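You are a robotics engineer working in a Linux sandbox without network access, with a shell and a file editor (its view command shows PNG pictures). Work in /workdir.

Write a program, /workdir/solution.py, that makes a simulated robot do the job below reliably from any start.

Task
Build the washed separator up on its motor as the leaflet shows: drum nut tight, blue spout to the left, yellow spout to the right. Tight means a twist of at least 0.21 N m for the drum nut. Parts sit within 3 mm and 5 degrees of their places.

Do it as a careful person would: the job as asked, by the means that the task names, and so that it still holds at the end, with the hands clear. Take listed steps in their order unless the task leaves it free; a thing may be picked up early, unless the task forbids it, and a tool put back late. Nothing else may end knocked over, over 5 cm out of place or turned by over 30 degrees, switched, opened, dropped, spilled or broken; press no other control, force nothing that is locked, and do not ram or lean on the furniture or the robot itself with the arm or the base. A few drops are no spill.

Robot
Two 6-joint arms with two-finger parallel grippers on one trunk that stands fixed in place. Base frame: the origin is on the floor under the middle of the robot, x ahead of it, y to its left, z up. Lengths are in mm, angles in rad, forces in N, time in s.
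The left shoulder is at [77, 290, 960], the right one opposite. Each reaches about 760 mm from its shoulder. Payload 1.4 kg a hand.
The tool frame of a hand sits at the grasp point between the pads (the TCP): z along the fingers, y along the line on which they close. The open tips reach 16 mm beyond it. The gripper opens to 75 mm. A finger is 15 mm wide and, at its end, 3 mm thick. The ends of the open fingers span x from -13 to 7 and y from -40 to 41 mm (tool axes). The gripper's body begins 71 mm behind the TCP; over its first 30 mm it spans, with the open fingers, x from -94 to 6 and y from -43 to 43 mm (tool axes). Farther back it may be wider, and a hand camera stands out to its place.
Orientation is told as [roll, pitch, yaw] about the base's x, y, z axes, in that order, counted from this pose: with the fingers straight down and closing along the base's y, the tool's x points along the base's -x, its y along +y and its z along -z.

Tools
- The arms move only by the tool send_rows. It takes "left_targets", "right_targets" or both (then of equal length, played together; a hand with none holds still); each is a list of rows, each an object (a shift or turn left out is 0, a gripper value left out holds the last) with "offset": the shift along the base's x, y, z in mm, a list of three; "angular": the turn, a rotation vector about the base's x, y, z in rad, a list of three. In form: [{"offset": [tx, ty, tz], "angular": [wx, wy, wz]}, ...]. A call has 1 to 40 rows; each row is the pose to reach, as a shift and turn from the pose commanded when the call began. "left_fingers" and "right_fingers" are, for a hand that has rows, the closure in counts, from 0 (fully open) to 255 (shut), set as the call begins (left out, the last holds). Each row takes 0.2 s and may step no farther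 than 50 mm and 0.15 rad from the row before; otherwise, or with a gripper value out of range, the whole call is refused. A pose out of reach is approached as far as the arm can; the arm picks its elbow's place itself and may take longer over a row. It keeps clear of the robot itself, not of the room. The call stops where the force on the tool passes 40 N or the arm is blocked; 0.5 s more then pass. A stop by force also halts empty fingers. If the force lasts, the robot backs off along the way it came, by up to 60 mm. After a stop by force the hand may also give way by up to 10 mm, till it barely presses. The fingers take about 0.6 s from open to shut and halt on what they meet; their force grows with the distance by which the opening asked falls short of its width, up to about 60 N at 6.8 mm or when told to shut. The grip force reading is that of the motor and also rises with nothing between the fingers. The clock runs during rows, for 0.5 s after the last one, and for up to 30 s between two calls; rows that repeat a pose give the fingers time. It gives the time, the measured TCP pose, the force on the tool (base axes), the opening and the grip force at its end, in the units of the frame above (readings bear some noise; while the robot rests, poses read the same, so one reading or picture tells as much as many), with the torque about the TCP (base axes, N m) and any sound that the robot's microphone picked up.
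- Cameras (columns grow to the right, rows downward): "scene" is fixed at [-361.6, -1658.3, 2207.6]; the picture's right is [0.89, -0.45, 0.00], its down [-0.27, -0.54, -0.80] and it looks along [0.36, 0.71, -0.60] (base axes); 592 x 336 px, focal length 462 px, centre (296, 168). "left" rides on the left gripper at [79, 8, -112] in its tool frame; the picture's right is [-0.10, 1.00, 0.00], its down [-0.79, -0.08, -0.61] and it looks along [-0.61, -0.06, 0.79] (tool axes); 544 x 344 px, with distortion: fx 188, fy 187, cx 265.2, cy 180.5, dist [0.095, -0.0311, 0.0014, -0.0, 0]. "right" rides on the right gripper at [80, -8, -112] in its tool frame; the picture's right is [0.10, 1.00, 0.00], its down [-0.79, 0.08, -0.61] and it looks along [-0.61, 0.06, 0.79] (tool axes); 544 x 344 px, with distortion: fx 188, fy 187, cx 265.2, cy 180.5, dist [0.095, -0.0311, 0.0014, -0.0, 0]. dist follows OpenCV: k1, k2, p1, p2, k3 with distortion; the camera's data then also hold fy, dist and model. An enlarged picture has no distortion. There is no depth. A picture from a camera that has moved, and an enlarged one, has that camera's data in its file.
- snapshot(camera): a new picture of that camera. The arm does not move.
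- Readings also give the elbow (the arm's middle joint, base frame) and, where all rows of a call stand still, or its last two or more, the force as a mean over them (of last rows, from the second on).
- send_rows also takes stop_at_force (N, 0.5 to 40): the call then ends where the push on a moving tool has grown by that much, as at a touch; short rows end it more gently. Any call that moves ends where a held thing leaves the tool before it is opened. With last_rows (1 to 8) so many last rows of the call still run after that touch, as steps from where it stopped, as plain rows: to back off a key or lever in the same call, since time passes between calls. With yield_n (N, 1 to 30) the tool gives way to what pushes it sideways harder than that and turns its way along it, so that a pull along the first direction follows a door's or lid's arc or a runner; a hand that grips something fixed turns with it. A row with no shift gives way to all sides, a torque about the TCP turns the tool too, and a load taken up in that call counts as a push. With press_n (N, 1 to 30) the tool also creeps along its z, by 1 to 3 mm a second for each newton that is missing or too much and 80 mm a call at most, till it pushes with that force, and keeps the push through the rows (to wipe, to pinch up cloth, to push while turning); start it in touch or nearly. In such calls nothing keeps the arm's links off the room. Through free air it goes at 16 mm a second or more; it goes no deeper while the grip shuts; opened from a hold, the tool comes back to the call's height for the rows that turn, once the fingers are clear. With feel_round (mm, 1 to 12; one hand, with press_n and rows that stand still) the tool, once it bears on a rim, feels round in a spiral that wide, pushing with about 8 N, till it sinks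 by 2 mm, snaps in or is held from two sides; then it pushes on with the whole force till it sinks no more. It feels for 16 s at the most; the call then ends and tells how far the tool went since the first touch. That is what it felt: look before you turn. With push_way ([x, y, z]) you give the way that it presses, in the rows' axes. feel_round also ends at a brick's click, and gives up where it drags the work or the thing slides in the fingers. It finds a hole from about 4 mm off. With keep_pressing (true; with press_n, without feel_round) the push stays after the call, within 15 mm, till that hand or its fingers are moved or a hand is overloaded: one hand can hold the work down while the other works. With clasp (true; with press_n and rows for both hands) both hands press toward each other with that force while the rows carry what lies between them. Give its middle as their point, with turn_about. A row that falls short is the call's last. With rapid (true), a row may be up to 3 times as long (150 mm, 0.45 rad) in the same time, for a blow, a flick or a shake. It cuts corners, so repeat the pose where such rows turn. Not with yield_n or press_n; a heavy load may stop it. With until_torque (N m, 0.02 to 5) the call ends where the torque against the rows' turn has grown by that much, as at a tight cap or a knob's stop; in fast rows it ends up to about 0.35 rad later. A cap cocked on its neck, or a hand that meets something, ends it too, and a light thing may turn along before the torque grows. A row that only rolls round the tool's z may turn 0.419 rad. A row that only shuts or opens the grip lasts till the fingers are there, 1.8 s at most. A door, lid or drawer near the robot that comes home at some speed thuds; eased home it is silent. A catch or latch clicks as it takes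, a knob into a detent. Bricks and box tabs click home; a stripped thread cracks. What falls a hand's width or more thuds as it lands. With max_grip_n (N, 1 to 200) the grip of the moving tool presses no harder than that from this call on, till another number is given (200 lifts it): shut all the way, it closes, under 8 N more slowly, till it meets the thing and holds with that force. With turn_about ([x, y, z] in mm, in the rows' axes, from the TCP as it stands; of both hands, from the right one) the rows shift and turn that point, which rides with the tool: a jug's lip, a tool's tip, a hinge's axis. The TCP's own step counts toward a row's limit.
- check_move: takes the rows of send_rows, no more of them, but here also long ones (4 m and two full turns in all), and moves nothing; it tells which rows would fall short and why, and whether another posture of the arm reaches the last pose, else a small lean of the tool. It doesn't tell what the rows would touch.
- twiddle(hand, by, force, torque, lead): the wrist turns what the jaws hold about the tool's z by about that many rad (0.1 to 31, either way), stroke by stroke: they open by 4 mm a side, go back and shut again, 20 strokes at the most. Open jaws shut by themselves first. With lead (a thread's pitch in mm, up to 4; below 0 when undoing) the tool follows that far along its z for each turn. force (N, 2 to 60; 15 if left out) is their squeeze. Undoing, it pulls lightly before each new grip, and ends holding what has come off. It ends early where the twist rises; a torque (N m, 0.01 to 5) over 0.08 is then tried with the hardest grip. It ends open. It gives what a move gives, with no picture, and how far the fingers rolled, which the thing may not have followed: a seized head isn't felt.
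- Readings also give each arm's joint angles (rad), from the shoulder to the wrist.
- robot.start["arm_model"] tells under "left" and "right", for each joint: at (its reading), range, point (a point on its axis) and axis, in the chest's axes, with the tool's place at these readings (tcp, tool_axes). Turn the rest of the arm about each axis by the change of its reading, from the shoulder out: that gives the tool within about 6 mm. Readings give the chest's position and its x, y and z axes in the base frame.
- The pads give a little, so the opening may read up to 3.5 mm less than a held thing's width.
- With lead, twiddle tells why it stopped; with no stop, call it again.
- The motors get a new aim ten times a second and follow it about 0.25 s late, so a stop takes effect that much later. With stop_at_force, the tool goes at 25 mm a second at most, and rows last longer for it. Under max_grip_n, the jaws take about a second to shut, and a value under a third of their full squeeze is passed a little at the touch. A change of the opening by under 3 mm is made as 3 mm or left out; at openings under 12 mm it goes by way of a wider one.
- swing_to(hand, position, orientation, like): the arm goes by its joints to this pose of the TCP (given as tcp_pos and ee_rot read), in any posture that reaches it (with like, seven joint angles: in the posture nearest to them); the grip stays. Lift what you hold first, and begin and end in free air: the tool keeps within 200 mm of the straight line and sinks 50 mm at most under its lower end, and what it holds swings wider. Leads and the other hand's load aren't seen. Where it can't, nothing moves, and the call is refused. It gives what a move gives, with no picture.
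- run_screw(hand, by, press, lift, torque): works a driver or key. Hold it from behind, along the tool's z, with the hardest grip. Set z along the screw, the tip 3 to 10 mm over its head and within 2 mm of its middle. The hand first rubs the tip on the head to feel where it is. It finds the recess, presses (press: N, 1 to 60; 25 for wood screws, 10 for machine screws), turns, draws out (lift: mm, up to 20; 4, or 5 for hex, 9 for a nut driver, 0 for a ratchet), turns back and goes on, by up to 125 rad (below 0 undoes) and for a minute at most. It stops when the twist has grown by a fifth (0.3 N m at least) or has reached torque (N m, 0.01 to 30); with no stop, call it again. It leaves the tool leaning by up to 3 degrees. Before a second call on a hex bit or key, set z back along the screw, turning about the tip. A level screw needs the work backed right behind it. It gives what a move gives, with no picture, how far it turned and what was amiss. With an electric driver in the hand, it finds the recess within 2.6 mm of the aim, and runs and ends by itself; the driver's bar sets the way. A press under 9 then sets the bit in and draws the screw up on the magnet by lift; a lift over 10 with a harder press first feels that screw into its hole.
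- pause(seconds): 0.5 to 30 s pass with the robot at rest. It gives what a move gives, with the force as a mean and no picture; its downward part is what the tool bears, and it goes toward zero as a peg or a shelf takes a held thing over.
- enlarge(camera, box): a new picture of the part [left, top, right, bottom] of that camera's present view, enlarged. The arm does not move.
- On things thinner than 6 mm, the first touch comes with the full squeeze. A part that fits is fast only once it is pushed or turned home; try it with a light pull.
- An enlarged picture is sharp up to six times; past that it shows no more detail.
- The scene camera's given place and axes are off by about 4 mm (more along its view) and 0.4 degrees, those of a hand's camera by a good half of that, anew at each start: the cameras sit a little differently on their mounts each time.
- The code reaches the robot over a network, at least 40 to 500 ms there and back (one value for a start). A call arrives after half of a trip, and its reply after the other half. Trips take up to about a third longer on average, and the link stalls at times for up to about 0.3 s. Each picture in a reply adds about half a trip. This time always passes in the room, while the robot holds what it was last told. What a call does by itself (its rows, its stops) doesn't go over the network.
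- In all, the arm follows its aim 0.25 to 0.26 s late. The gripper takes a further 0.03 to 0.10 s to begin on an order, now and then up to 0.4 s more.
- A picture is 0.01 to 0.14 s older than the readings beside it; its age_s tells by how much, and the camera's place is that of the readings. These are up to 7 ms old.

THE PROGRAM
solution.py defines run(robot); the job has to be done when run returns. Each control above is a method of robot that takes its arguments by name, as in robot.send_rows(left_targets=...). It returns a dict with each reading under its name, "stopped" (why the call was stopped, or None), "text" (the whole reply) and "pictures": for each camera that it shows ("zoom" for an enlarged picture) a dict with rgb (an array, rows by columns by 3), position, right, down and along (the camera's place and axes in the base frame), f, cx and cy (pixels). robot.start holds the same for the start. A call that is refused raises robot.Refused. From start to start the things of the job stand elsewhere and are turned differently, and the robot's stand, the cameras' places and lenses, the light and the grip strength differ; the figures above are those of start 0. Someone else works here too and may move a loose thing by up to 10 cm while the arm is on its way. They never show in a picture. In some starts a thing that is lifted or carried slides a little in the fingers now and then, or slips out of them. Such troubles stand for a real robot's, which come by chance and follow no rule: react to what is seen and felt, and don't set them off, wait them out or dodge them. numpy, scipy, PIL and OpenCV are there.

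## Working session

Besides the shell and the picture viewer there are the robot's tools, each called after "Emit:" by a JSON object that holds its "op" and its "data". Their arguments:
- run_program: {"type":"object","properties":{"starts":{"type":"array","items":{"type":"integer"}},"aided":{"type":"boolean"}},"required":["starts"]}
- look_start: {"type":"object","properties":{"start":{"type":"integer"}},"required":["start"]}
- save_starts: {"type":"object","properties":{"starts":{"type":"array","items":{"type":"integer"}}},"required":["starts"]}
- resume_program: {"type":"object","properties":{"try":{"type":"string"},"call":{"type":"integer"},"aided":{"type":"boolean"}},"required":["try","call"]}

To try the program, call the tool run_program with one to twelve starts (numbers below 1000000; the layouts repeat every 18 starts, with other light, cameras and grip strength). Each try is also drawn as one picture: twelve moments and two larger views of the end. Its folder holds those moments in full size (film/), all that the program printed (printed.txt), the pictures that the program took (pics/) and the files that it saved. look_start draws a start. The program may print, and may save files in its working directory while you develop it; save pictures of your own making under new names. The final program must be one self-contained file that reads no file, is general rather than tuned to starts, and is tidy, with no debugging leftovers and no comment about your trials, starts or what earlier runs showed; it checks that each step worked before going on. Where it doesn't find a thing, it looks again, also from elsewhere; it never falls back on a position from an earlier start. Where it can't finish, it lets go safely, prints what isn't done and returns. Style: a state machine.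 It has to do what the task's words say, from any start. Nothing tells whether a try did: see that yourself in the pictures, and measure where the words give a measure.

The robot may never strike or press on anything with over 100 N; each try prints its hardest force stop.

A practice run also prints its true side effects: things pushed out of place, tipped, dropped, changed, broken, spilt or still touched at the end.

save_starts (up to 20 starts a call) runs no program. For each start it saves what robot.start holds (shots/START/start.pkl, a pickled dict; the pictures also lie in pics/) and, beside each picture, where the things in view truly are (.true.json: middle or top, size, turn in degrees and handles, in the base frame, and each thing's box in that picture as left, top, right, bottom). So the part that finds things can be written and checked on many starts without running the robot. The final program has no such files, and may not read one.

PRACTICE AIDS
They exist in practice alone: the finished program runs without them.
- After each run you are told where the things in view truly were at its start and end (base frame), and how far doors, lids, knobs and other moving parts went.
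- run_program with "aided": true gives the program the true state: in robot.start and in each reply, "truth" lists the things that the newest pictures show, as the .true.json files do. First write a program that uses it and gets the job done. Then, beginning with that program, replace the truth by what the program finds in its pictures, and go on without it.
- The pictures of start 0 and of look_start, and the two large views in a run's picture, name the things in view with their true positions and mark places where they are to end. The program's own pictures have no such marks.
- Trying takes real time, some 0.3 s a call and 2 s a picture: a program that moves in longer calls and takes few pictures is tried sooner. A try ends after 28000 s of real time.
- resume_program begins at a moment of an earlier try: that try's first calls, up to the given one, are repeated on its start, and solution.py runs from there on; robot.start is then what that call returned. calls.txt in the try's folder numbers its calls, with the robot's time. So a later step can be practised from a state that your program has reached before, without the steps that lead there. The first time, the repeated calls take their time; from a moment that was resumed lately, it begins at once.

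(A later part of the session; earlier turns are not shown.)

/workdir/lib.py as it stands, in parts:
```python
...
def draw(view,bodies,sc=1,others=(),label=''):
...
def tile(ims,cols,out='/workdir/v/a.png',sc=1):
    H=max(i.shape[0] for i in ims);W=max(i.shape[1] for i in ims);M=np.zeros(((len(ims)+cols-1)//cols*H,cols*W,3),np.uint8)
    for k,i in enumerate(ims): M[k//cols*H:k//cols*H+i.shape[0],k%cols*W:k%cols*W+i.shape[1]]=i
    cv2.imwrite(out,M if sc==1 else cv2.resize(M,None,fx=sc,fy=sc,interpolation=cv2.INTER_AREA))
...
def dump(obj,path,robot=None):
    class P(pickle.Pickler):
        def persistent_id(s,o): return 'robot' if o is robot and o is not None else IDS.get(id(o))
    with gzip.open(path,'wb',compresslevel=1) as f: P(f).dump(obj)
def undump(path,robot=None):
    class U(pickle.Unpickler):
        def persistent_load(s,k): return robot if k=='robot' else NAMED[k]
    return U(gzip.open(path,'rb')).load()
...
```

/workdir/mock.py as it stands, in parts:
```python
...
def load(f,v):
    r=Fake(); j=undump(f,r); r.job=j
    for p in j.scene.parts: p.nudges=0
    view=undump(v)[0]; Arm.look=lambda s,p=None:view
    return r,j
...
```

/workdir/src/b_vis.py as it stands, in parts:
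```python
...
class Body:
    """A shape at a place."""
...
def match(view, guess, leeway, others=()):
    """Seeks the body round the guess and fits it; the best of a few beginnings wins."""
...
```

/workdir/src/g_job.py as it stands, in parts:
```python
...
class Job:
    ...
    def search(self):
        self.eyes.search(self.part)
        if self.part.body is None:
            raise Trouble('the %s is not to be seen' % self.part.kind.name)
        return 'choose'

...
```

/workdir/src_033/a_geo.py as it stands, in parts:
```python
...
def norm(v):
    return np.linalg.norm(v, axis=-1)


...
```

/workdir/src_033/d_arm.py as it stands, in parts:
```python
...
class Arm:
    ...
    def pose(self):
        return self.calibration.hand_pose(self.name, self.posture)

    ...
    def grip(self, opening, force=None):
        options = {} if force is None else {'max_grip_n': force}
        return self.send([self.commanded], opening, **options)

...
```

```bash
cd /workdir; cat src/d_arm.py; grep -n "log(" src/*.py | cut -c1-100; cat lib.py; cat dev.py
```

```text
# ---------------------------------------------------------------- moving an arm

class Arm:
    """One arm with its gripper and camera; all poses are true ones, as far as they are known."""
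    FRICTION_LAG = np.array([2.6, 5.0, 5.0, 4.0, 4.5, 4.0]) * 1e-3
    STIFFNESS = np.array([80., 80., 80., 10., 10., 10.])
    WIDEST = 75.0
    FELL_SHORT = ('out of reach', "the robot's body")

    def __init__(self, robot, name, calibration):
        self.robot, self.name, self.calibration = robot, name, calibration
        self.foot = calibration.feet[name]
        self.lens = robot.start['pictures'][name]
        self.posture = Posture(self.read_joints(*read_pose(robot.start, name)), np.zeros(6))
        self.note(robot.start)
        self.relax()
        self.other = None

    def read_joints(self, pos, rot):
        return joints_for(pos - self.foot, rot)

    def set_posture(self, q):
        self.posture = Posture(q, np.clip(self.posture.slack + (q - self.posture.q) / 0.003, -1, 1))

    def note(self, reply):
        self.set_posture(self.read_joints(*read_pose(reply, self.name)))
        self.opening = reply[self.name + '_opening']
        self.force = np.array(reply[self.name + '_contact_force'])
        self.moment = np.array(reply[self.name + '_moment'])

    def pose(self):
        return self.calibration.hand_pose(self.name, self.posture)

    def joints(self, pos, rot):
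        return self.calibration.joints(self.name, pos, rot)

    def send(self, path, opening=None, **options):
        """Plays joint readings as rows. Returns why the call was stopped, or None."""
        start, start_rot, _, _ = chain(self.commanded)
        pos, rot, _, _ = chain(np.array(path))
        options[self.name + '_targets'] = [{'offset': (p - start).tolist(), 'angular': w.tolist()}
                                           for p, w in zip(pos, turn_vector(rot @ start_rot.T))]
        if opening is not None:
            options[self.name + '_fingers'] = int(round(255 * (1 - np.clip(opening / self.WIDEST, 0, 1))))
        reply = self.robot.send_rows(**options)
        self.commanded = np.array(path[-1])
        for arm in (self, self.other):
            arm.note(reply)
            if reply['stopped'] or arm is self and any(words in reply['text'] for words in self.FELL_SHORT):
                arm.relax()
        return reply['stopped']

    def relax(self):
        """After a stop the robot takes the measured pose for the commanded one."""
        self.commanded, self.lead, self.trim, self.push = self.posture.q, np.zeros(6), np.zeros(6), np.zeros(6)

    def aim(self):
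        """The joint readings at which the arm is meant to be."""
        return self.commanded - self.lead - self.trim - self.push

    def rows_along(self, joints, speed, pace):
        """Spaces rows along a dense joint path, easing in and out."""
        joints = np.vstack([self.aim(), joints])
        pos, rot, _, _ = chain(joints)
        cost = np.maximum.reduce([norm(np.diff(pos, axis=0)) / min(0.2 * speed, 37),
                                  norm(turn_vector(rot[1:] @ inverse(rot[:-1]))) / (0.115 * pace),
                                  abs(np.diff(joints, axis=0)).max(1) / 0.15])
        done = np.r_[0, np.cumsum(cost + 1e-9)]
        count = int(np.ceil(done[-1] + 0.9))
        ease = np.minimum(1, 0.55 * np.minimum(np.arange(count) + 1, count - np.arange(count)))
        marks = np.cumsum(ease) / ease.sum() * done[-1]
        return np.stack([np.interp(marks, done, column) for column in joints.T], 1)

    def follow(self, joints, speed=210, pace=1.0, **options):
        """Moves through a dense path of joint readings, leading each joint by its friction."""
        rows = self.rows_along(joints, speed, pace)
        steps = np.diff(np.vstack([self.aim(), rows]), axis=0)
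        for first in range(0, len(rows), 39):
            path = []
            for row, step in zip(rows[first:first + 39], steps[first:]):
                self.lead = np.clip(self.lead + 5 * step, -self.FRICTION_LAG, self.FRICTION_LAG)
                path.append(row + self.lead + self.trim + self.push)
            stopped = self.send(path + path[-1:], **options)
            if stopped:
                return stopped
        return None

    def trace(self, pos, rot, speed, **options):
        """Moves through a dense list of poses."""
        joints = self.joints(pos, rot)
        if joint_room(joints[-1]) < -0.02:
            raise Trouble('a pose is out of reach')
        return self.follow(joints, speed, **options)

    def move(self, pos, rot, speed=120, **options):
        """Moves in a straight line."""
        start, start_rot = self.calibration.hand_pose(self.name, Posture(self.aim()))
        twist = turn_vector(rot @ start_rot.T)
        t = np.linspace(0, 1, int(max(norm(pos - start) / 5, norm(twist) / 0.03)) + 2)[1:, None]
        return self.trace(start + t * (pos - start), turn(t * twist) @ start_rot, speed, **options)

    def settle(self, pos, tolerance):
        """Nudges the hand against its friction till the readings put it at the place (per axis).
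        The joints move as little as they can, and one that has to turn back gets its lead the other way."""
        for gain in (0.9, 0.7, 0.7, 0.7, 0.7):
            miss = pos - self.pose()[0]
            if norm(miss / tolerance) < 1:
                return
            tcp, _, points, axes = chain(self.posture.q)
            levers = np.cross(axes, tcp - np.array(points))
            nudge = np.linalg.lstsq(np.vstack([levers.T, 80 * np.transpose(axes), 25 * np.eye(6)]),
                                    np.r_[miss * min(gain, 8 / norm(miss)), np.zeros(9)], rcond=None)[0]
            turned = np.where(abs(nudge) * norm(levers) > 0.6, np.sign(nudge) * self.FRICTION_LAG - self.lead, 0)
            self.lead, self.trim = self.lead + turned, self.trim + nudge - 0.45 * turned
            self.send([self.commanded + nudge + 0.55 * turned] * 2)

    def circle(self, pos, rot, radius):
        """Feels once round a place, and back to it."""
        a = np.linspace(0, 3 * np.pi, 60)
        r = radius * np.minimum(1, np.minimum(a, a[::-1]) / (np.pi / 2))
        self.trace(pos + np.c_[r * np.cos(a), r * np.sin(a), 0 * a], rot, 3.5 * radius)

    def bear(self, weight, point):
        """From the next move on, leads each soft joint as far as it needs to carry this weight (N) there."""
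        _, _, points, axes = chain(self.posture.q)
        torques = [axis @ np.cross(point - self.foot - joint, weight * UP) for joint, axis in zip(points, axes)]
        self.push = np.array(torques) / 1000 / self.STIFFNESS

    def press(self, force):
        """Bears straight down with this force (N)."""
        before = self.push
        self.bear(-force, self.pose()[0])
        if abs(self.push - before).max() > 0.002:
            self.send(self.commanded + np.outer([0.25, 0.5, 0.75, 1, 1], self.push - before))

    def grip(self, opening, force=None):
        options = {} if force is None else {'max_grip_n': force}
        return self.send([self.commanded], opening, **options)

    def look(self, points=None):
        """A picture: the whole view, or an enlargement round the given points."""
        if points is not None:
            pixels = View(self.lens, *self.calibration.camera_pose(self.name, self.posture)).project(points)
        for _ in range(3):
            if points is None:
                picture = self.robot.snapshot(camera=self.name)['pictures'][self.name]
            else:
                picture = enlarge(self.robot, self.name, pixels, self.lens['rgb'].shape)
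            eye, axes = camera_place(picture)
            mount_eye, mount_axes = self.calibration.mounts[self.name]
            rot = axes @ mount_axes.T
            before = self.pose()[0]
            self.set_posture(self.read_joints(eye - rot @ mount_eye, rot))
            if norm(self.pose()[0] - before) < 1.5:
                break
        view = View(picture, *self.calibration.camera_pose(self.name, self.posture))
        view.posture, view.hand = self.posture, self.name
        pos, rot = self.pose()
        solids = [np.array(PALM)] + mirrored(FINGER_TIP, self.opening) + mirrored(FINGER_ROOT, self.opening)
        view.hide([pos + solid @ rot.T for solid in solids], int(view.focal[0] / 110) + 1)
        return view

    def refresh(self, view):
        """Puts a view's camera where the calibration now has it."""
        view.eye, view.axes = self.calibration.camera_pose(self.name, view.posture)
        return view


def sight_fingers(arm):
    """Finds the open fingertips against something pale, to learn how the camera sits on the hand."""
    pos, rot = arm.pose()
    tips = np.array([point for point, in mirrored([FINGER_POINT], arm.opening)])
    view = arm.look(pos + (tips[:, None] + grid([9, 9, 9], 9)).reshape(-1, 3) @ rot.T)
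    pos, rot = arm.pose()
    grey = np.log(view.image.mean(2) + 20)
    shifts = grid([3.5, 3.5, 0], 0.1)[:, :2] / view.pixel_size(pos)
    found = []
    for tip, solid in zip(tips, mirrored(FINGER_TIP, arm.opening)):
        corners = cv2.convexHull(view.project(pos + solid @ rot.T).astype(np.float32))[:, 0]
        point = view.project(pos + rot @ tip)
        sides = np.roll(corners, -1, 0) - corners
        line = np.vstack([corner + np.arange(0, 1, 1.5 / norm(side))[:, None] * side
                          for corner, side in zip(corners, sides)])
        line = line[norm(line - point) < 11 / view.pixel_size(pos)]
        outward = unit(line - point - 8 / view.pixel_size(pos) * unit(corners.mean(0) - point))
        step = (view.at(grey, line + 2 * outward + shifts[:, None])
                - view.at(grey, line - 2 * outward + shifts[:, None])).mean(1)
        if step.max() > 0.15:
            found.append((tip, (point + shifts[step.argmax()] - view.centre) / view.focal))
    _, axes = arm.calibration.mount(arm.name)
    for tip, ray in found:
        seen = axes.T @ rot.T @ view.axes @ np.r_[ray, 1]
        arm.calibration.tips[arm.name].append((tip, seen[:2] / seen[2]))
    return len(found)


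def read_pose(reply, hand):
    return np.array(reply[hand + '_tcp_pos'], float), Rotation.from_euler('xyz', reply[hand + '_ee_rot']).as_matrix()


def enlarge(robot, camera, pixels, shape):
    """An enlarged picture round these pixels of the camera's whole view."""
    size = np.array(shape[1::-1], float)
    low, high = np.clip(pixels.min(0), 0, size), np.clip(pixels.max(0), 0, size)
    half = size / 2 * np.clip(((high - low) / size).max(), 1 / 5.5, 0.95)
    middle = np.clip((low + high) / 2, half, size - half)
    box = np.rint(np.r_[middle - half, middle + half]).astype(int).tolist()
    return robot.enlarge(camera=camera, box=box)['pictures']['zoom']


def make_arms(robot):
    feet, mounts = {}, {}
    for hand in HANDS:
        points = robot.start['arm_model'][hand]['point']
        feet[hand] = np.array(robot.start['chest position']) + [points[0][0], points[0][1], points[1][2]]
        pos, rot = read_pose(robot.start, hand)
        eye, axes = camera_place(robot.start['pictures'][hand])
        mounts[hand] = rot.T @ (eye - pos), rot.T @ axes
    calibration = Calibration(feet, mounts)
    left, right = (Arm(robot, hand, calibration) for hand in HANDS)
    left.other, right.other = right, left
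    return calibration, {'left': left, 'right': right}


def frame_points(body, margin):
    """Points round a body, to aim a picture by."""
    a = np.linspace(0, 2 * np.pi, 12, endpoint=False)
    rims = body.shape.rims
    ring = np.c_[np.cos(a), np.sin(a), 0 * a]
    return body.pos + np.vstack([ring * (r + margin) + (z + side * margin / 2) * UP
                                 for r, z in rims[:, :2] for side in (1, -1)]) @ body.rot.T
src/d_arm.py:177:    grey = np.log(view.image.mean(2) + 20)
src/e_plan.py:349:                        yield (np.log(arc) - 0.35 * hold_costs[k] - 0.5 * pitch, h
src/g_job.py:33:            log('TROUBLE', trouble)
src/g_job.py:197:        log('   held', kind.name, round(fit.support, 2), rot.T @ (fit.pos - guess.p
src/g_job.py:205:            log('   tube', turned and turned / DEG, wrap(swung) / DEG)
src/g_job.py:214:            log('   axis', stack.point(kind.mouth) - self.scene.motor.body.point(ki
src/g_job.py:224:        log('   at mouth' if tolerance[0] == 1 else '   hover', self.arm.pose()[0] 
src/g_job.py:234:        log('   felt' if feel else '   inserted', lift, self.arm.pose()[0] - pos)
src/g_job.py:298:        log('   sits', kind.name, miss, round(lean(fit.rot) / DEG, 1), round(turned
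src/g_job.py:319:        log('   ring', fit.pos - seat, round(lean(fit.rot) / DEG, 1), round(fit.sup
src/g_job.py:344:        log('plan squeeze', arm.name, round(bearing(rot[:, 1]) / DEG), round(lean(r
src/g_job.py:365:        log('   strokes', strokes.holder.name, np.array([strokes.hold_yaw, strokes.
src/g_job.py:398:        log('   nut', fit.pos - stack.point(nut.seat), [(t['name'], t['yaw'], t['fo
src/g_job.py:419:        log('   stroke', twist, round(arc, 2), bool(stopped), self.stops, round(nut
import os; os.environ['OMP_NUM_THREADS']='1'; os.environ['OPENBLAS_NUM_THREADS']='1'
import glob,pickle,sys,time,types
sol=types.ModuleType('sol'); sys.modules['sol']=sol
for _f in sorted(glob.glob(globals().get('SRC','/workdir/src')+'/[a-y]*.py')): exec(compile(open(_f).read(),_f,'exec'),sol.__dict__)
globals().update({k:v for k,v in sol.__dict__.items() if not k.startswith('__')})
cv2.setNumThreads(1)
np.set_printoptions(precision=2,suppress=True,linewidth=200)
def draw(view,bodies,sc=1,others=(),label=''):
    im=(255*(view.rgb[:,:,::-1]/255.)**0.75).astype(np.uint8)
    e=cv2.morphologyEx(view.hidden,cv2.MORPH_GRADIENT,np.ones((2,2),np.uint8))>0; im[e]=(255,120,0)
    if sc!=1: im=cv2.resize(im,None,fx=sc,fy=sc,interpolation=cv2.INTER_CUBIC)
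    for k,b in enumerate(bodies):
        rows=visible_edges(view,b,[o for o in list(bodies)+list(others) if o is not b],7)
        for u,v in (view.project(b.pos+rows[:,:3]@b.rot.T)+.5)*sc-.5:
            if abs(u)<3000 and abs(v)<3000: cv2.circle(im,(int(u*16),int(v*16)),12,[(0,255,0),(255,0,255),(0,255,255)][k%3],-1,cv2.LINE_AA,4)
    cv2.putText(im,label,(3,im.shape[0]-6),0,.45,(0,255,255),1)
    return im
def tile(ims,cols,out='/workdir/v/a.png',sc=1):
    H=max(i.shape[0] for i in ims);W=max(i.shape[1] for i in ims);M=np.zeros(((len(ims)+cols-1)//cols*H,cols*W,3),np.uint8)
    for k,i in enumerate(ims): M[k//cols*H:k//cols*H+i.shape[0],k%cols*W:k%cols*W+i.shape[1]]=i
    cv2.imwrite(out,M if sc==1 else cv2.resize(M,None,fx=sc,fy=sc,interpolation=cv2.INTER_AREA))
NAMED={k:v for k,v in sol.__dict__.items() if isinstance(v,(Kind,Shape))}
NAMED.update({k+'.shape':v.shape for k,v in list(NAMED.items()) if isinstance(v,Kind)}); NAMED['PEDESTAL']=Scene.PEDESTAL
IDS={id(v):k for k,v in NAMED.items()}
def _vstate(self): return {k:v for k,v in self.__dict__.items() if k not in('image','maps')}
def _vset(self,d): self.__dict__.update(d); self.maps={}; self.image=cv2.GaussianBlur(self.rgb.astype(np.float32),(0,0),0.7)
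View.__getstate__=_vstate; View.__setstate__=_vset
import gzip
def dump(obj,path,robot=None):
    class P(pickle.Pickler):
        def persistent_id(s,o): return 'robot' if o is robot and o is not None else IDS.get(id(o))
    with gzip.open(path,'wb',compresslevel=1) as f: P(f).dump(obj)
def undump(path,robot=None):
    class U(pickle.Unpickler):
        def persistent_load(s,k): return robot if k=='robot' else NAMED[k]
    return U(gzip.open(path,'rb')).load()
def sname(shape): return IDS.get(id(shape),'?').split('.')[0]
Stack.hides=lambda s,p,e: np.zeros(len(p),bool)
# development harness: logs calls, fits and states of a try
exec(open('/workdir/lib.py').read())
import traceback,shutil
T0=time.time(); LIMIT=5400
class Overtime(Exception): pass
LOG=None; VIEWS=[]; R=None
def log(*a):
    print(f'[{R.n} {R.t:.0f}s]',*a,file=LOG,flush=True)
class Spy:
    def __init__(s,robot,n=0): s.r=robot; s.n=n; s.t=0; s.start=robot.start; s.Refused=robot.Refused; s.truth=robot.start.get('truth'); s.seen={}
    def __getattr__(s,name):
        f=getattr(s.r,name)
        def call(**k):
            if time.time()-T0>LIMIT: raise Overtime()
            r=f(**k); s.n+=1; s.t=r.get('time',s.t)
            if r.get('truth'): s.truth=r['truth']
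            if name not in('snapshot','enlarge'):
                h='left' if 'left_targets' in k or k.get('hand')=='left' else 'right'
                g='left' if h=='right' else 'right'
                o={a:b for a,b in k.items() if 'targets' not in a}
                extra=[l for l in r['text'].split('\n') if not l.startswith(('time','left_','right_','chest'))]
                log('   ',name,h[0],len(k.get(h+'_targets',[])),o or '','->',r[h+'_tcp_pos'],'F',r[h+'_contact_force'],'M',r[h+'_moment'],'open',r[h+'_opening'],r[h+'_gripper_force'],('| O',r[g+'_tcp_pos'],r[g+'_contact_force'],r[g+'_moment']) if r[g+'_gripper_force']>5 else '',('STOP '+r['stopped']) if r['stopped'] else '',' '.join(extra)[:300] if not s.truth else ' '.join(e for e in extra if 'truth' not in e[:8])[:300])
            return r
        return call
def flush():
    if VIEWS:
        n,v,fits=VIEWS.pop()
        im=draw(v,[f for f,_,_,_ in fits][-4:],others=(),label=f'{n} '+' '.join(f'{sname(f.shape)} {f.support:.2f}' for f,_,_,_ in fits[-3:]))
        cv2.imwrite(f'v/{n:04d}.jpg',im,[1,88]); dump((v,fits),f'v/{n:04d}.pkl')
def setup(robot,n=0):
    global LOG,R
    LOG=open('log.txt','w'); R=Spy(robot,n); os.makedirs('v',exist_ok=True); os.makedirs('s',exist_ok=True)
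    look,mt=Arm.look,sol.match
    def look2(self,points=None):
        flush(); v=look(self,points); VIEWS.append((R.n,v,[])); return v
    def match2(view,guess,leeway,others=()):
        f=mt(view,guess,leeway,others)
        if VIEWS and VIEWS[-1][1] is view: VIEWS[-1][2].append((f,Body(guess.shape,guess.pos,guess.rot),leeway,[Body(o.shape,o.pos,o.rot) for o in others]))
        log('  fit',sname(f.shape) if isinstance(f.shape,Shape) else 'STACK',f'sup {f.support:.2f} col {f.colour:.2f} n {f.count:.0f} at',f.pos.round(1),'d',(f.pos-guess.pos).round(1),'tilt',np.degrees(f.rot[:2,2]).round(1),'sd',np.sqrt(np.diag(f.covariance))[:3].round(2))
        return f
    Arm.look=look2; sol.match=match2; sol.log=log
    return R
NAMES={'blue spout':'skim milk spout','yellow spout':'cream spout'}
def true_foot(T,kind,near):
    c=[t for t in T if t['name']==NAMES.get(kind.name,kind.name)]
    if not c: return None,None
    t=min(c,key=lambda t:norm(np.array(t['centre'][:2])-near[:2])); p=np.array(t['centre'][:2]+[t['foot_top_z'][0]])
    if kind.tube: p=p-39.2*np.array([np.cos(t['yaw']*DEG),np.sin(t['yaw']*DEG),0])
    return p,t
def truth_line(job):
    p=job.part
    if p is None or not R.truth or p.kind is MOTOR: return ''
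    near=job.held().pos if p.hold else (p.body.pos if p.body is not None else job.scene.motor.body.pos)
    c=[t for t in R.truth if t['name']==NAMES.get(p.kind.name,p.kind.name)]
    if not c: return ''
    t=min(c,key=lambda t:norm(np.array(t['centre'])-near-UP*(p.kind.shape.top/2+2)))
    return f"believed {near.round(1)} true {t['centre']} z{t['foot_top_z']} tilt {t['tilt']} yaw {t['yaw']}"
def start_job(robot):
    if robot.start.get('time',1)>0:
        import json; st=os.getcwd().split('_start')[-1].split('_')[0]; f=json.load(open('/workdir/resume.json'))[st]
        r=setup(robot,int(os.path.basename(f)[:4])); job=undump(f,r); log('resumed',f)
        for p,q in zip(job.scene.parts,Scene(None,None).parts):
            p.seat=q.seat
            for k,v in q.__dict__.items(): p.__dict__.setdefault(k,v)
    else:
        r=setup(robot); job=Job(r)
    return r,job
def drive(r,job,until=lambda j:False):
    try:
        while job.state and not until(job):
            log('==',job.state,job.part.kind.name if job.part else '',truth_line(job))
            was=job.state; job.step()
            if was=='choose' and job.state=='approach':
                pl=job.plan; f=lambda r:(round(bearing(r[:,1])/DEG-90),round(lean(r)/DEG))
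                log('plan',job.part.kind.name,pl.arm.name,pl.side,f(pl.take_rot),f(pl.put_rot),round(pl.cost,1),'' if pl.final else f'VIA {pl.goal.pos}')
            mv=job.eyes.motor_views; job.eyes.motor_views=[]
            dump(job,f's/{r.n:04d}_{job.state}_{job.part.kind.name.split()[-1] if job.part else 0}.pkl',r); job.eyes.motor_views=mv
    except Exception: traceback.print_exc(file=sys.stdout)
    flush(); print('ended in',job.state,job.part.kind.name if job.part else '',r.n,'calls')
```

```bash
cd /workdir; cat al2.py; python3 al2.py 034 "milk bowl" 2>&1 | tail -40; grep -n "bowl" runs/034_start36/log.txt | grep -E "==|held|sits|TROUBLE" | cut -c1-220
```

```text
exec(open('/workdir/lib.py').read())
import re
# true position of held part relative to the true motor axis against believed relative to believed goal, before and after the in-hand fit
for d in sorted(glob.glob('/workdir/runs/'+sys.argv[1]+'*')):
    L=open(d+'/log.txt').read().split('\n')
    base=[re.search(r'true \[(.*?)\]',l).group(1) for l in L if '== choose drum base' in l]
    for i,l in enumerate(L):
        if re.match(r'\[\d+ \S+ == insert '+sys.argv[2]+' believed',l):
            n=int(l.split()[0][1:]); name=sys.argv[2].split()[-1]
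            try: j1=undump(f'{d}/s/{n:04d}_insert_{name}.pkl'); j0=undump(f'{d}/s/{n-1:04d}_align_{name}.pkl')
            except Exception as e: continue
            t=np.array(re.search(r'true \[(.*?)\]',l).group(1).split(','),float); ax=np.array(base[-1].split(','),float)
            z=np.array(re.search(r' z\[(.*?)\]',l).group(1).split(','),float)
            sh=j1.part.kind.shape
            tr=np.r_[t[:2]-ax[:2],z.mean()-730-j1.part.seat-sh.top/2]
            R=about(2,bearing(j1.plan.put_rot[:,1])-np.pi/2)
            pos,rot=j1.arm.pose(); b0=pos+rot@j0.part.hold[0]; b1=j1.held().pos
            print(d[-7:],j1.arm.name[0],round(lean(rot)/DEG),'before',((tr-(b0-j1.goal.pos))@R).round(1),'after',((tr-(b1-j1.goal.pos))@R).round(1), 'goal-true',((j1.goal.pos-ax)@R)[:2].round(1))
start36 l 33 before [-8.9 -2.2 -0.5] after [-8.  -5.2 -0.2] goal-true [-0.7  0.7]
start36 l 32 before [-7.2 -4.8 -0.1] after [-6.5 -6.3  0.2] goal-true [-0.9  1.3]
start36 l 27 before [3.  0.2 0.5] after [ 1.1  0.8 -0.7] goal-true [-0.2  0.8]
start37 l 28 before [ 2.6 -1.2  2.7] after [-0.2 -2.8 -0.5] goal-true [-1.6 -1.4]
start38 l 34 before [ 0.2 -0.1  1.8] after [-0.3 -0.4 -0.6] goal-true [-0.2  0.7]
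start39 l 39 before [-1.5  0.7 -0.5] after [-1.3  0.8 -0.7] goal-true [0.7 1.3]
start40 r 27 before [-7.  -0.3  0.7] after [-1.8 -0.4 -0.8] goal-true [-1.1  1.4]
start44 l 33 before [-3.6  0.7  0.7] after [-1.   1.6  0.3] goal-true [-1.3 -0.8]
start46 l 30 before [-3.8  2.7  0.3] after [-0.1  3.2 -1.1] goal-true [1.5 1.4]
start46 l 30 before [-6.5  1.3 -1.5] after [-3.4  2.2 -0.5] goal-true [-1.9  1.6]
start47 l 42 before [3.2 0.3 3.2] after [ 1.3  0.8 -0.7] goal-true [ 0.6 -0. ]
start47 l 39 before [ 1.4  0.3 -0.8] after [ 0.8  0.1 -0.4] goal-true [ 1.  -0.1]
start48 l 37 before [4.3 0.6 0.2] after [ 1.5  0.3 -0.8] goal-true [ 1.5 -0.4]
start48 l 38 before [-4.6  1.1 -2.2] after [-1.6  0.5 -0.4] goal-true [ 0.1 -0.7]
start51 l 42 before [0.6 0.2 0.6] after [ 1.1  0.2 -0.5] goal-true [1.3 1.5]
start52 l 48 before [-3.5  1.2 -0.1] after [-2.2  0.2 -0.9] goal-true [1.4 0.8]
start53 l 34 before [-1.2 -1.7  0.5] after [-1.1 -1.2 -0.1] goal-true [-0.   0.1]
1031:[602 953s] == approach milk bowl believed [616.5 566.4 728.1] true [618.0, 567.0, 769.0] z[730.0, 808.0] tilt 0 yaw 147.0
1036:[606 959s] == grasp milk bowl believed [617.  567.9 727.4] true [618.0, 567.0, 769.0] z[730.0, 808.0] tilt 0 yaw 147.0
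1045:[614 969s] == carry milk bowl believed [619.2 570.9 754.2] true [611.0, 568.0, 795.0] z[752.0, 837.0] tilt 2 yaw 154.0
1047:[615 973s] == align milk bowl believed [547.9 102.4 966. ] true [540.0, 107.0, 1006.0] z[963.0, 1049.0] tilt 2 yaw 109.0
1049:[616 973s]    held milk bowl 0.54 [-1.07  2.91 -0.18] [-0.32  1.43]
1052:[616 973s] == insert milk bowl believed [549.3 105.9 965.2] true [540.0, 107.0, 1006.0] z[963.0, 1049.0] tilt 2 yaw 109.0
1100:[644 1011s] TROUBLE the milk bowl does not go in
1101:[644 1011s] == recover milk bowl believed [549.6  97.9 942.7] true [539.0, 100.0, 983.0] z[940.0, 1027.0] tilt 2 yaw 110.0
1103:[645 1013s] == carry milk bowl believed [548.8  98.7 965. ] true [538.0, 100.0, 1005.0] z[961.0, 1050.0] tilt 3 yaw 111.0
1105:[646 1014s] == align milk bowl believed [546.2  97.6 963.5] true [538.0, 101.0, 1004.0] z[964.0, 1044.0] tilt 1 yaw 92.0
1107:[647 1014s]    held milk bowl 0.59 [-0.88  1.42 -0.08] [ 0.08 -0.02]
1110:[647 1014s] == insert milk bowl believed [547.3  99.6 963. ] true [538.0, 101.0, 1004.0] z[964.0, 1044.0] tilt 1 yaw 92.0
1160:[677 1054s] TROUBLE the milk bowl does not go in
1161:[677 1054s] == recover milk bowl believed [552.4  96.2 942.7] true [542.0, 99.0, 983.0] z[940.0, 1027.0] tilt 3 yaw 93.0
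1163:[678 1056s] == carry milk bowl believed [550.8  98.  965. ] true [540.0, 100.0, 1006.0] z[962.0, 1049.0] tilt 2 yaw 94.0
1165:[679 1060s] == align milk bowl believed [368.9  61.1 764.8] true [359.0, 65.0, 805.0] z[764.0, 847.0] tilt 1 yaw 88.0
1167:[680 1060s]    held milk bowl 0.59 [ 0.13  0.04 -0.17] [-0.09  0.22]
1168:[680 1060s] == set_down milk bowl believed [369.4  61.5 764.5] true [359.0, 65.0, 805.0] z[764.0, 847.0] tilt 1 yaw 88.0
1171:[682 1063s] == release milk bowl believed [370.4  61.6 728.7] true [360.0, 66.0, 770.0] z[727.0, 812.0] tilt 2 yaw 88.0
1174:[684 1066s] == check milk bowl believed [370.   60.  728.1] true [361.0, 65.0, 769.0] z[730.0, 808.0] tilt 0 yaw 88.0
1176:[685 1066s] == choose milk bowl believed [367.7  61.9 722.7] true [361.0, 65.0, 769.0] z[730.0, 808.0] tilt 0 yaw 88.0
1178:[685 1066s] == approach milk bowl believed [367.7  61.9 728.2] true [361.0, 65.0, 769.0] z[730.0, 808.0] tilt 0 yaw 88.0
1183:[689 1071s] == grasp milk bowl believed [361.4  65.5 728.2] true [361.0, 65.0, 769.0] z[730.0, 808.0] tilt 0 yaw 88.0
1189:[694 1078s] == carry milk bowl believed [362.9  64.1 755.6] true [364.0, 63.0, 796.0] z[756.0, 837.0] tilt 1 yaw 89.0
1191:[695 1082s] == align milk bowl believed [542.2  98.8 966.1] true [545.0, 99.0, 1008.0] z[966.0, 1049.0] tilt 2 yaw 134.0
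1193:[696 1082s]    held milk bowl 0.78 [ 2.18 -0.78  0.18] [1.57 1.3 ]
1196:[696 1082s] == insert milk bowl believed [543.8  98.7 966.8] true [545.0, 99.0, 1007.0] z[965.0, 1049.0] tilt 2 yaw 134.0
1204:[700 1088s] == seat milk bowl believed [545.6 100.5 935.1] true [546.0, 101.0, 975.0] z[935.0, 1015.0] tilt 1 yaw 134.0
1211:[703 1092s] == release milk bowl believed [545.7 100.2 937.7] true [546.0, 101.0, 978.0] z[938.0, 1018.0] tilt 1 yaw 134.0
1214:[705 1094s] == check milk bowl believed [544.6 100.8 934.2] true [546.0, 100.0, 974.0] z[935.0, 1013.0] tilt 0 yaw 134.0
1217:[706 1094s]    sits milk bowl [ 0.77  0.1  -1.78] 0.1 0.0 0.79 348
1218:[706 1094s] == choose milk bowl believed [544.7 100.8 933.2] true [546.0, 100.0, 974.0] z[935.0, 1013.0] tilt 0 yaw 134.0
```

```bash
cd /workdir; python3 - <<'E'
exec(open('/workdir/lib.py').read())
ims=[]
for d,n in (('034_start36',616),('034_start36',647),('034_start36',696),('034_start36',706)):
    v,f=undump(f'runs/{d}/v/{n:04d}.pkl')
    ims.append(draw(v,[f[0][0]],sc=1.5,label=f'{n} {f[0][0].support:.2f}'))
tile(ims,2)
E
```

```text
(no output)
```

View /workdir/v/a.png

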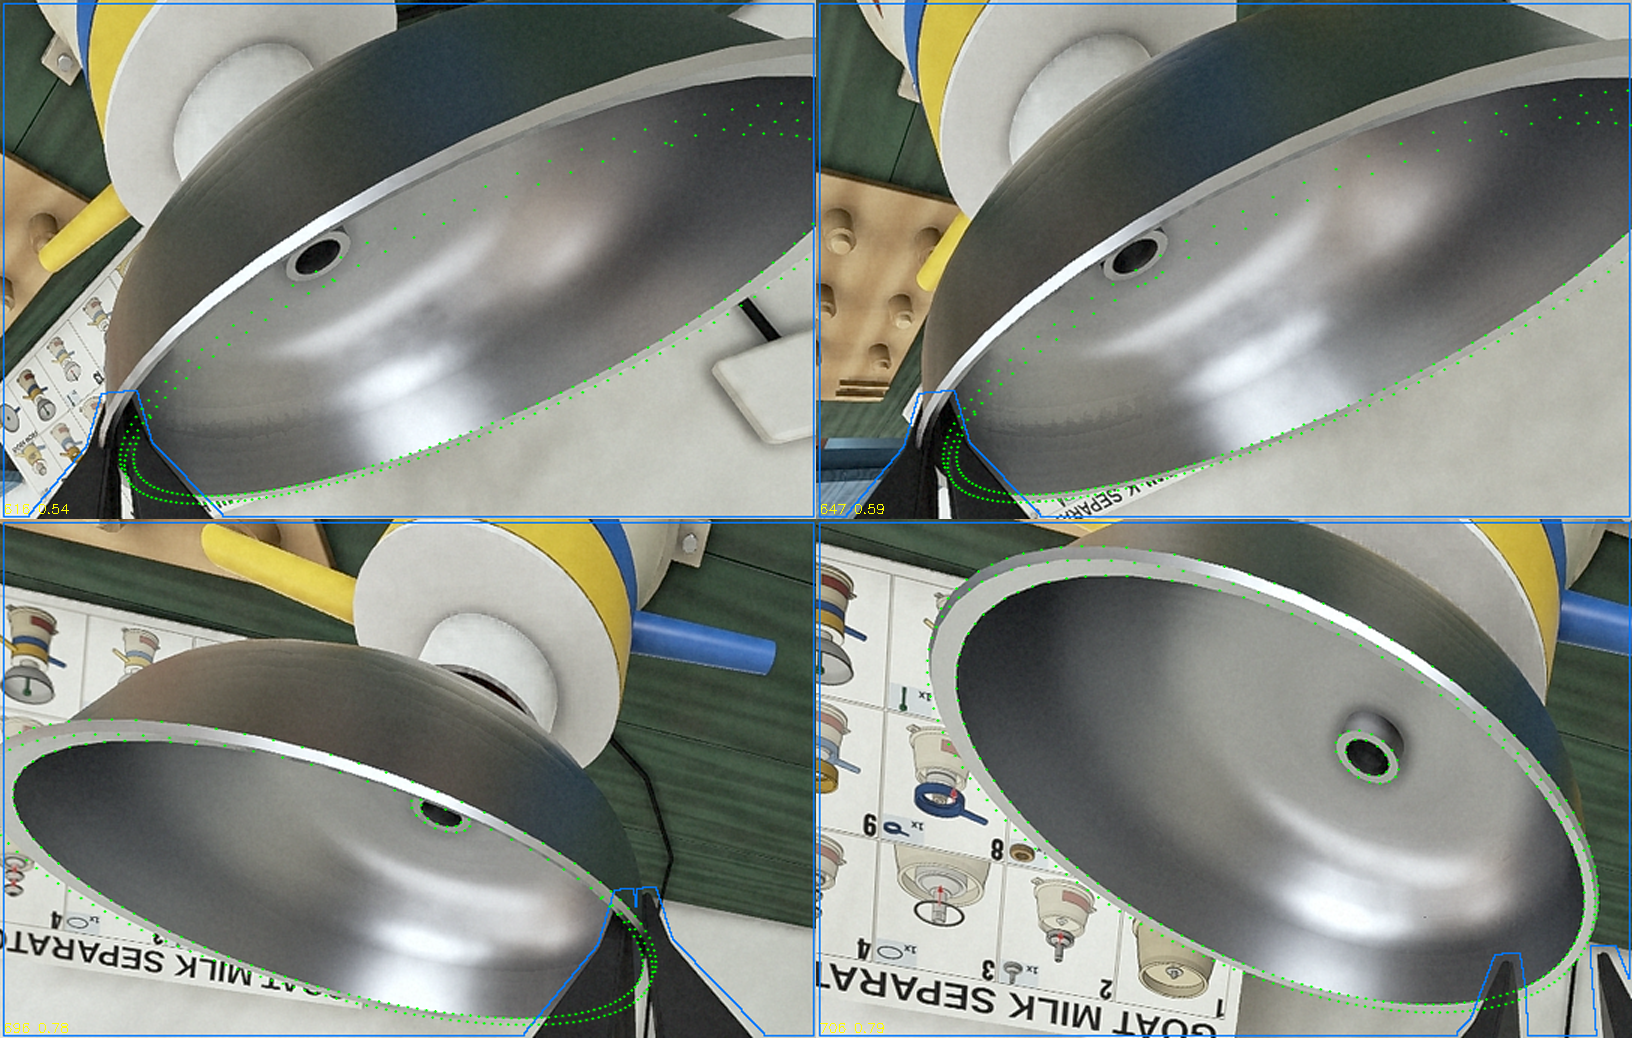

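```bash
cd /workdir; ls *.py | tr '\n' ' '; nproc; grep -l "rims" *.py; python3 - <<'E'
import json,glob
f=sorted(glob.glob('/workdir/shots/0/pics/*scene.true.json'))[0]
for t in json.load(open(f)) if isinstance(json.load(open(f)),list) else json.load(open(f))['things']:
    if 'bowl' in t['name'] or 'float' in t['name'] or 'plug' in t['name']: print(t)
E
```

```text
al.py al2.py ax.py ax2.py bias.py body.py cal1.py cal2.py cal3.py dev.py dev_solution.py ds.py e34.py e34b.py e34c.py ed.py f1.py f2.py fl.py fl2.py geom.py gm.py h1.py kin.py lib.py m1.py m2.py m3.py meas.py mock.py mont.py mt.py mt2.py o1.py p1.py p2.py p3.py p4.py pl.py q1.py r1.py rs.py se.py solution.py st.py t1.py t2.py t3.py t4.py t5.py t6.py t7.py t8.py t9.py tb.py vis.py 2
ax2.py
e34.py
geom.py
gm.py
pl.py
vis.py
{'name': 'float chamber', 'centre': [344.0, 565.0, 751.0], 'size': [116.0, 116.0, 43.0], 'yaw': 143.0, 'tilt': 0, 'foot_top_z': [730.0, 773.0], 'box': [223, 126, 243, 139]}
{'name': 'float', 'centre': [409.0, -380.0, 741.0], 'size': [47.0, 47.0, 22.0], 'yaw': 45.0, 'tilt': 0, 'foot_top_z': [730.0, 752.0], 'box': [316, 228, 326, 236]}
{'name': 'milk bowl', 'centre': [618.0, 567.0, 769.0], 'size': [166.0, 162.0, 78.0], 'yaw': 147.0, 'tilt': 0, 'foot_top_z': [730.0, 808.0], 'box': [265, 105, 289, 126]}
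{'name': 'milk plug', 'centre': [399.0, -225.0, 780.0], 'size': [22.0, 22.0, 90.0], 'yaw': -78.0, 'tilt': 0, 'foot_top_z': [735.0, 825.0]}
```

```bash
cd /workdir; cat gm.py; cat geom.py | head -60
```

```text
import os; os.environ['OMP_NUM_THREADS']='1'
exec(open('/workdir/lib.py').read())
from scipy.optimize import least_squares
def mkview(d):
    v=View.__new__(View); v.__dict__.update(d); v.maps={}; v.image=cv2.GaussianBlur(v.rgb.astype(np.float32),(0,0),0.7); return v
def load7():
    L=pickle.load(open('/workdir/runs/007_start7/log.pkl','rb'))
    return {l[0]:(mkview(l[2]),l[3]) for l in L if len(l)>2}
def measure(views,pos,sh,fix=(),tie=(),sig=(6,4,3,2,1.5,1,1),others=(),lee=(4,4,2,.01),zsig=1.0):
    rims0=sh.rims[:,:2].copy(); n=len(rims0); rm=rims0.copy()
    fits=[match(v,Body(sh,pos),lee,others) for v in views]
    poses=[(f.pos,f.rot) for f in fits]
    for it,sg in enumerate(sig):
        obs=[]
        for v,(p,R) in zip(views,poses):
            b=Body(sh,p,R); keep=sh.rims.copy(); fl=sh.flanks; sh.flanks=np.zeros((0,5)); sh.rims[:,3]=np.arange(n)
            rows=visible_edges(v,b,others,4); sh.rims=keep; sh.flanks=fl
            I=rows[:,7].astype(int); D=unit(rows[:,:3]*FLAT); rows[:,:3]=D*rm[I,:1]+rm[I,1:2]*UP
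            P,uv,nr=pixels_and_normals(v,b,rows)
            outward=v.project(P+0.1*D@R.T)-uv
            off,w=v.nearest_edges(uv,nr,rows[:,6]*np.sign((outward*nr).sum(1)),sg); w=w*(v.at(v.hidden,uv)==0)
            obs.append((D,I,uv+off[:,None]*nr,nr,w))
        def res(x,full=False):
            r=x[:2*n].reshape(n,2); o=[]; pr2=[]
            for k,(v,(p,R),(D,I,q,nr,w)) in enumerate(zip(views,poses,obs)):
                d=x[2*n+5*k:][:5]; P=D*r[I,:1]+r[I,1:2]*UP; RR=turn([d[3]/100,d[4]/100,0])@R
                o.append(((v.project(p+d[:3]+P@RR.T)-q)*nr).sum(1)*w)
                pr2+=[RR[:2,2]/.004*1.5,[(p[2]+d[2]-pos[2])/zsig*1.5],(p[:2]+d[:2]-np.mean([pp[0][:2]+x[2*n+5*kk:][:2] for kk,pp in enumerate(poses)],0))/.7*1.5]
            if full: return o
            pr=(r-rims0)*(.3 if it>1 else 2)
            for i,j in fix: pr[i,j]*=300
            e=np.concatenate(o); e=np.sign(e)*np.sqrt(np.log1p((e/(.4*sg))**2))*.4*sg
            return np.concatenate([e,pr.ravel(),[30*(r[a,j]-r[b,j]) for a,b,j in tie]]+pr2)
        x=least_squares(res,np.r_[rm.ravel(),np.zeros(5*len(views))],max_nfev=15).x
        out=res(x,True); rm=x[:2*n].reshape(n,2)
        poses=[(p+x[2*n+5*k:][:3],turn([*x[2*n+5*k+3:][:2]/100,0])@R) for k,(p,R) in enumerate(poses)]
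    e=np.concatenate(out);I=np.concatenate([o[1] for o in obs]);w=np.concatenate([o[4] for o in obs])
    print('  '+'; '.join(f'{r:.2f},{z:.2f} ({((I==i)&(w>0.25)&(abs(e)<.7)).sum()}/{(I==i).sum()})' for i,(r,z) in enumerate(rm)))
    print('  tilt',[np.degrees(R[:2,2]).round(1).tolist() for p,R in poses],[(p-pos).round(1).tolist() for p,R in poses])
    ims=[]
    for v,(p,R),(D,I,q,nr,w) in zip(views,poses,obs):
        im=draw(v,[])
        for u,vv in v.project(p+(D*rm[I,:1]+rm[I,1:2]*UP)@R.T): cv2.circle(im,(int(u*16),int(vv*16)),10,(0,255,0),-1,cv2.LINE_AA,4)
        ims.append(im)
    return ims,poses
def S(profile,rims,flanks=()): return Shape(profile,'pale',[(*r,0,1)[:2]+((r[2],1) if len(r)>2 else (0,1)) for r in rims],flanks,[rims[0][:2]])
def scatter(sets,xr,yr,size=(260,220),label=''):
    im=np.full((size[1],size[0],3),255,np.uint8); f=lambda x,y:(int((x-xr[0])/(xr[1]-xr[0])*size[0]),int((yr[1]-y)/(yr[1]-yr[0])*size[1]))
    cv2.line(im,f(0,yr[0]),f(0,yr[1]),(180,180,180));cv2.line(im,f(xr[0],0),f(xr[1],0),(180,180,180));cv2.rectangle(im,(0,0),size,(0,0,0))
    for k,(x,y) in enumerate(sets):
        for a,b in zip(x,y): cv2.circle(im,f(a,b),2,[(200,0,0),(0,0,220),(0,150,0),(0,150,200)][k%4],-1)
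    cv2.putText(im,f'{label} x{xr} y{yr}',(3,12),0,.35,(0,0,0)); return im
def ray(v,u,w): return unit(v.axes@np.r_[(np.array([u,w])-v.centre)/v.focal,1])
def tri(*obs):
    A=sum(np.eye(3)-np.outer(d,d) for d in [ray(*o) for o in obs]); b=sum((np.eye(3)-np.outer(d,d))@o[0].eye for o in obs for d in [ray(*o)])
    p=np.linalg.solve(A,b); return p,[np.round(o[0].project(p)-o[1:],1).tolist() for o in obs]
def onz(v,u,w,z): d=ray(v,u,w); return v.eye+d*(z-v.eye[2])/d[2]
# measure rims: multi-view, free pose per view, free r/z
from vis import *
from kin import *
from scipy.optimize import least_squares
import pickle
np.set_printoptions(precision=2,suppress=True,linewidth=200)
def search(view,sh,pos,R,span):
    eye=R.T@(view.eye-pos); d=np.linalg.norm(eye); P,T,I=sh.outline(eye,4*d/view.f[0])
    gx=cv2.Sobel(view.img,cv2.CV_32F,1,0)/4; gy=cv2.Sobel(view.img,cv2.CV_32F,0,1)/4; m=view.img.mean(2)+30
    a,b,c=(gx*gx).sum(2),(gx*gy).sum(2),(gy*gy).sum(2); g=np.sqrt(a+c)/m; w=g/(g+.25)/(a+c+1e-3)*(view.hidden==0)
    F=cv2.GaussianBlur(np.dstack([(a-c)*w,2*b*w]),(0,0),1.5)
    best=None
    for k in np.linspace(.86,1.14,15):
        p=view.eye+(pos-view.eye)*k
        uv=view.project(p+P@R.T); t=unit(view.project(p+(P+.1*T)@R.T)-uv); an=2*np.arctan2(t[:,0],-t[:,1])
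        uv=np.rint(uv).astype(int); pad=span+900
        G=cv2.copyMakeBorder(F,pad,pad,pad,pad,cv2.BORDER_CONSTANT); S=0
        for (u,v),x in zip(uv+pad,an):
            W=G[v-span:v+span+1,u-span:u+span+1]; S=S+W[...,0]*np.cos(x)+W[...,1]*np.sin(x)
        v,u=np.unravel_index(S.argmax(),S.shape)
        if best is None or S.max()>best[0]: best=(S.max(),p,u-span,v-span)
    s,p,u,v=best; c=view.axes.T@(p-view.eye); c2=c+np.array([u,v,0])*c[2]/view.f[0]
    W=turn(np.cross(unit(view.axes@c),unit(view.axes@c2)))
    return view.eye+W@(p-view.eye),W@R
def measure(views,poss,sh,fix,span=100,tie=(),sig=(5,3,3,2,1.5,1,1),poses=None):
    poses=poses or [search(v,sh,np.array(p,float),np.eye(3),span) for v,p in zip(views,poss)]
    rims0=sh.rims.copy(); n=len(rims0)
    for it,sg in enumerate(sig):
        obs=[]
        for v,(p,R) in zip(views,poses):
            eye=R.T@(v.eye-p); sh.rims,keep=rims0,sh.rims; P,T,I=sh.outline(eye,4*np.linalg.norm(eye)/v.f[0]); sh.rims=keep
            k=I<n;P,T,I=P[k],T[k],I[k]; D=unit(P*[1,1,0]); P=D*sh.rims[I,:1]+sh.rims[I,1:2]*[0,0,1]
            uv=v.project(p+P@R.T); t=unit(v.project(p+(P+.1*T)@R.T)-uv); nr=t[:,::-1]*[1,-1]
            off,w=peaks(v,uv,nr,int(2.5*sg)+1,sg); w=w*v.free(uv)
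            obs.append((D,I,uv+off[:,None]*nr,nr,w))
        def res(x,full=False):
            rm=x[:2*n].reshape(n,2); o=[]
            for k,(v,(p,R),(D,I,q,nr,w)) in enumerate(zip(views,poses,obs)):
                d=x[2*n+5*k:][:5]; P=D*rm[I,:1]+rm[I,1:2]*[0,0,1]
                o.append(((v.project(p+d[:3]+P@(turn([d[3]/100,d[4]/100,0])@R).T)-q)*nr).sum(1)*w)
            if full: return o
            pr=(rm-rims0)*(.3 if it>1 else 5)
            for i,j in fix: pr[i,j]*=300
            return np.concatenate(o+[pr.ravel(),[30*(rm[a,j]-rm[b,j]) for a,b,j in tie]])
        f=least_squares(lambda x:(lambda r:np.r_[np.sign(r[:-2*n-len(tie)])*np.sqrt(np.log1p((r[:-2*n-len(tie)]/(.4*sg))**2))*.4*sg,r[-2*n-len(tie):]])(res(x)),np.r_[sh.rims.ravel(),np.zeros(5*len(views))],max_nfev=15)
        x=f.x; out=res(x,True); sh.rims=x[:2*n].reshape(n,2)
        poses=[(p+x[2*n+5*k:][:3],turn([*x[2*n+5*k+3:][:2]/100,0])@R) for k,(p,R) in enumerate(poses)]
    e=np.concatenate(out);I=np.concatenate([o[1] for o in obs]);w=np.concatenate([o[4] for o in obs])
    print('  '+'; '.join(f'{r:.2f},{z:.2f} ({((I==i)&(w>0)&(abs(e)<.7)).sum()}/{(I==i).sum()})' for i,(r,z) in enumerate(sh.rims)))
    print('  tilt',[np.degrees(R[:2,2]).round(1).tolist() for p,R in poses],[p.round(1).tolist() for p,R in poses])
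    ims=[]
    for v,(p,R),(D,I,q,nr,w) in zip(views,poses,obs):
        ims.append(draw(v,[p+(D*sh.rims[I,:1]+sh.rims[I,1:2]*[0,0,1])@R.T]))
    return ims,poses
```

```bash
cd /workdir; cat > bw.py <<'E'
exec(open('/workdir/lib.py').read())
import re
seated,held=[],[]
for d in sorted(glob.glob('/workdir/runs/03[234]_*')):
    L=open(d+'/log.txt').read().split('\n')
    base=[re.search(r'true \[(.*?)\]',l).group(1) for l in L if '== choose drum base' in l]
    if not base: continue
    ax=np.round(np.array(base[-1].split(','),float)/5)*5
    for i,l in enumerate(L):
        m=re.search(r'== (check|align) milk bowl believed .*?true \[(.*?)\] z\[(.*?)\] tilt (\d+)',l)
        if not m: continue
        t=np.array(m[2].split(','),float); n=int(l.split()[0][1:])
        if norm((t-ax)*FLAT)>25: continue
        try: j=undump(f'{d}/s/{n:04d}_{m[1]}_bowl.pkl'); v,fits=undump(f'{d}/v/{n+1:04d}.pkl')
        except Exception: continue
        mo=j.scene.motor.body
        mid=mo.pos+(t-ax)*FLAT+(t[2]-730)*UP
        if m[1]=='check':
            if t[2]<975.5: seated.append((d[-7:],v,mid))
        else:
            pos,rot=j.arm.pose()
            held.append((d[-11:],v,mid,j.held(),pos+rot@BOWL.grip.pad,int(m[4]),rot))
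dump((seated,held),'bw.pkl'); print(len(seated),len(held))
ims=[]
for name,v,mid in seated[:4]:
    f=match(v,Body(BOWL.shape,mid-39*UP),(1,1,.5,.003)); print(name,f.pos-mid+39*UP,f.support)
    ims.append(draw(v,[],sc=1.7))
tile(ims,2)
E
python3 bw.py
```

```text
Traceback (most recent call last):
  File "/workdir/bw.py", line 5, in <module>
    L=open(d+'/log.txt').read().split('\n')
      ~~~~^^^^^^^^^^^^^^
FileNotFoundError: [Errno 2] No such file or directory: '/workdir/runs/032_start5/log.txt'
```

```bash
cd /workdir; sed -i "s#    L=open(d+'/log.txt')#    if not os.path.exists(d+'/log.txt'): continue\n    L=open(d+'/log.txt')#" bw.py; python3 bw.py
```

```text
23 25
start23 [0.42 0.15 0.81] 0.8112333526346266
start24 [ 0.29 -0.7   0.57] 0.7373390557939914
start27 [-0.5  -0.7   1.68] 0.6773418734987989
start28 [ 0.43 -0.39  0.16] 0.8153662894580107
```

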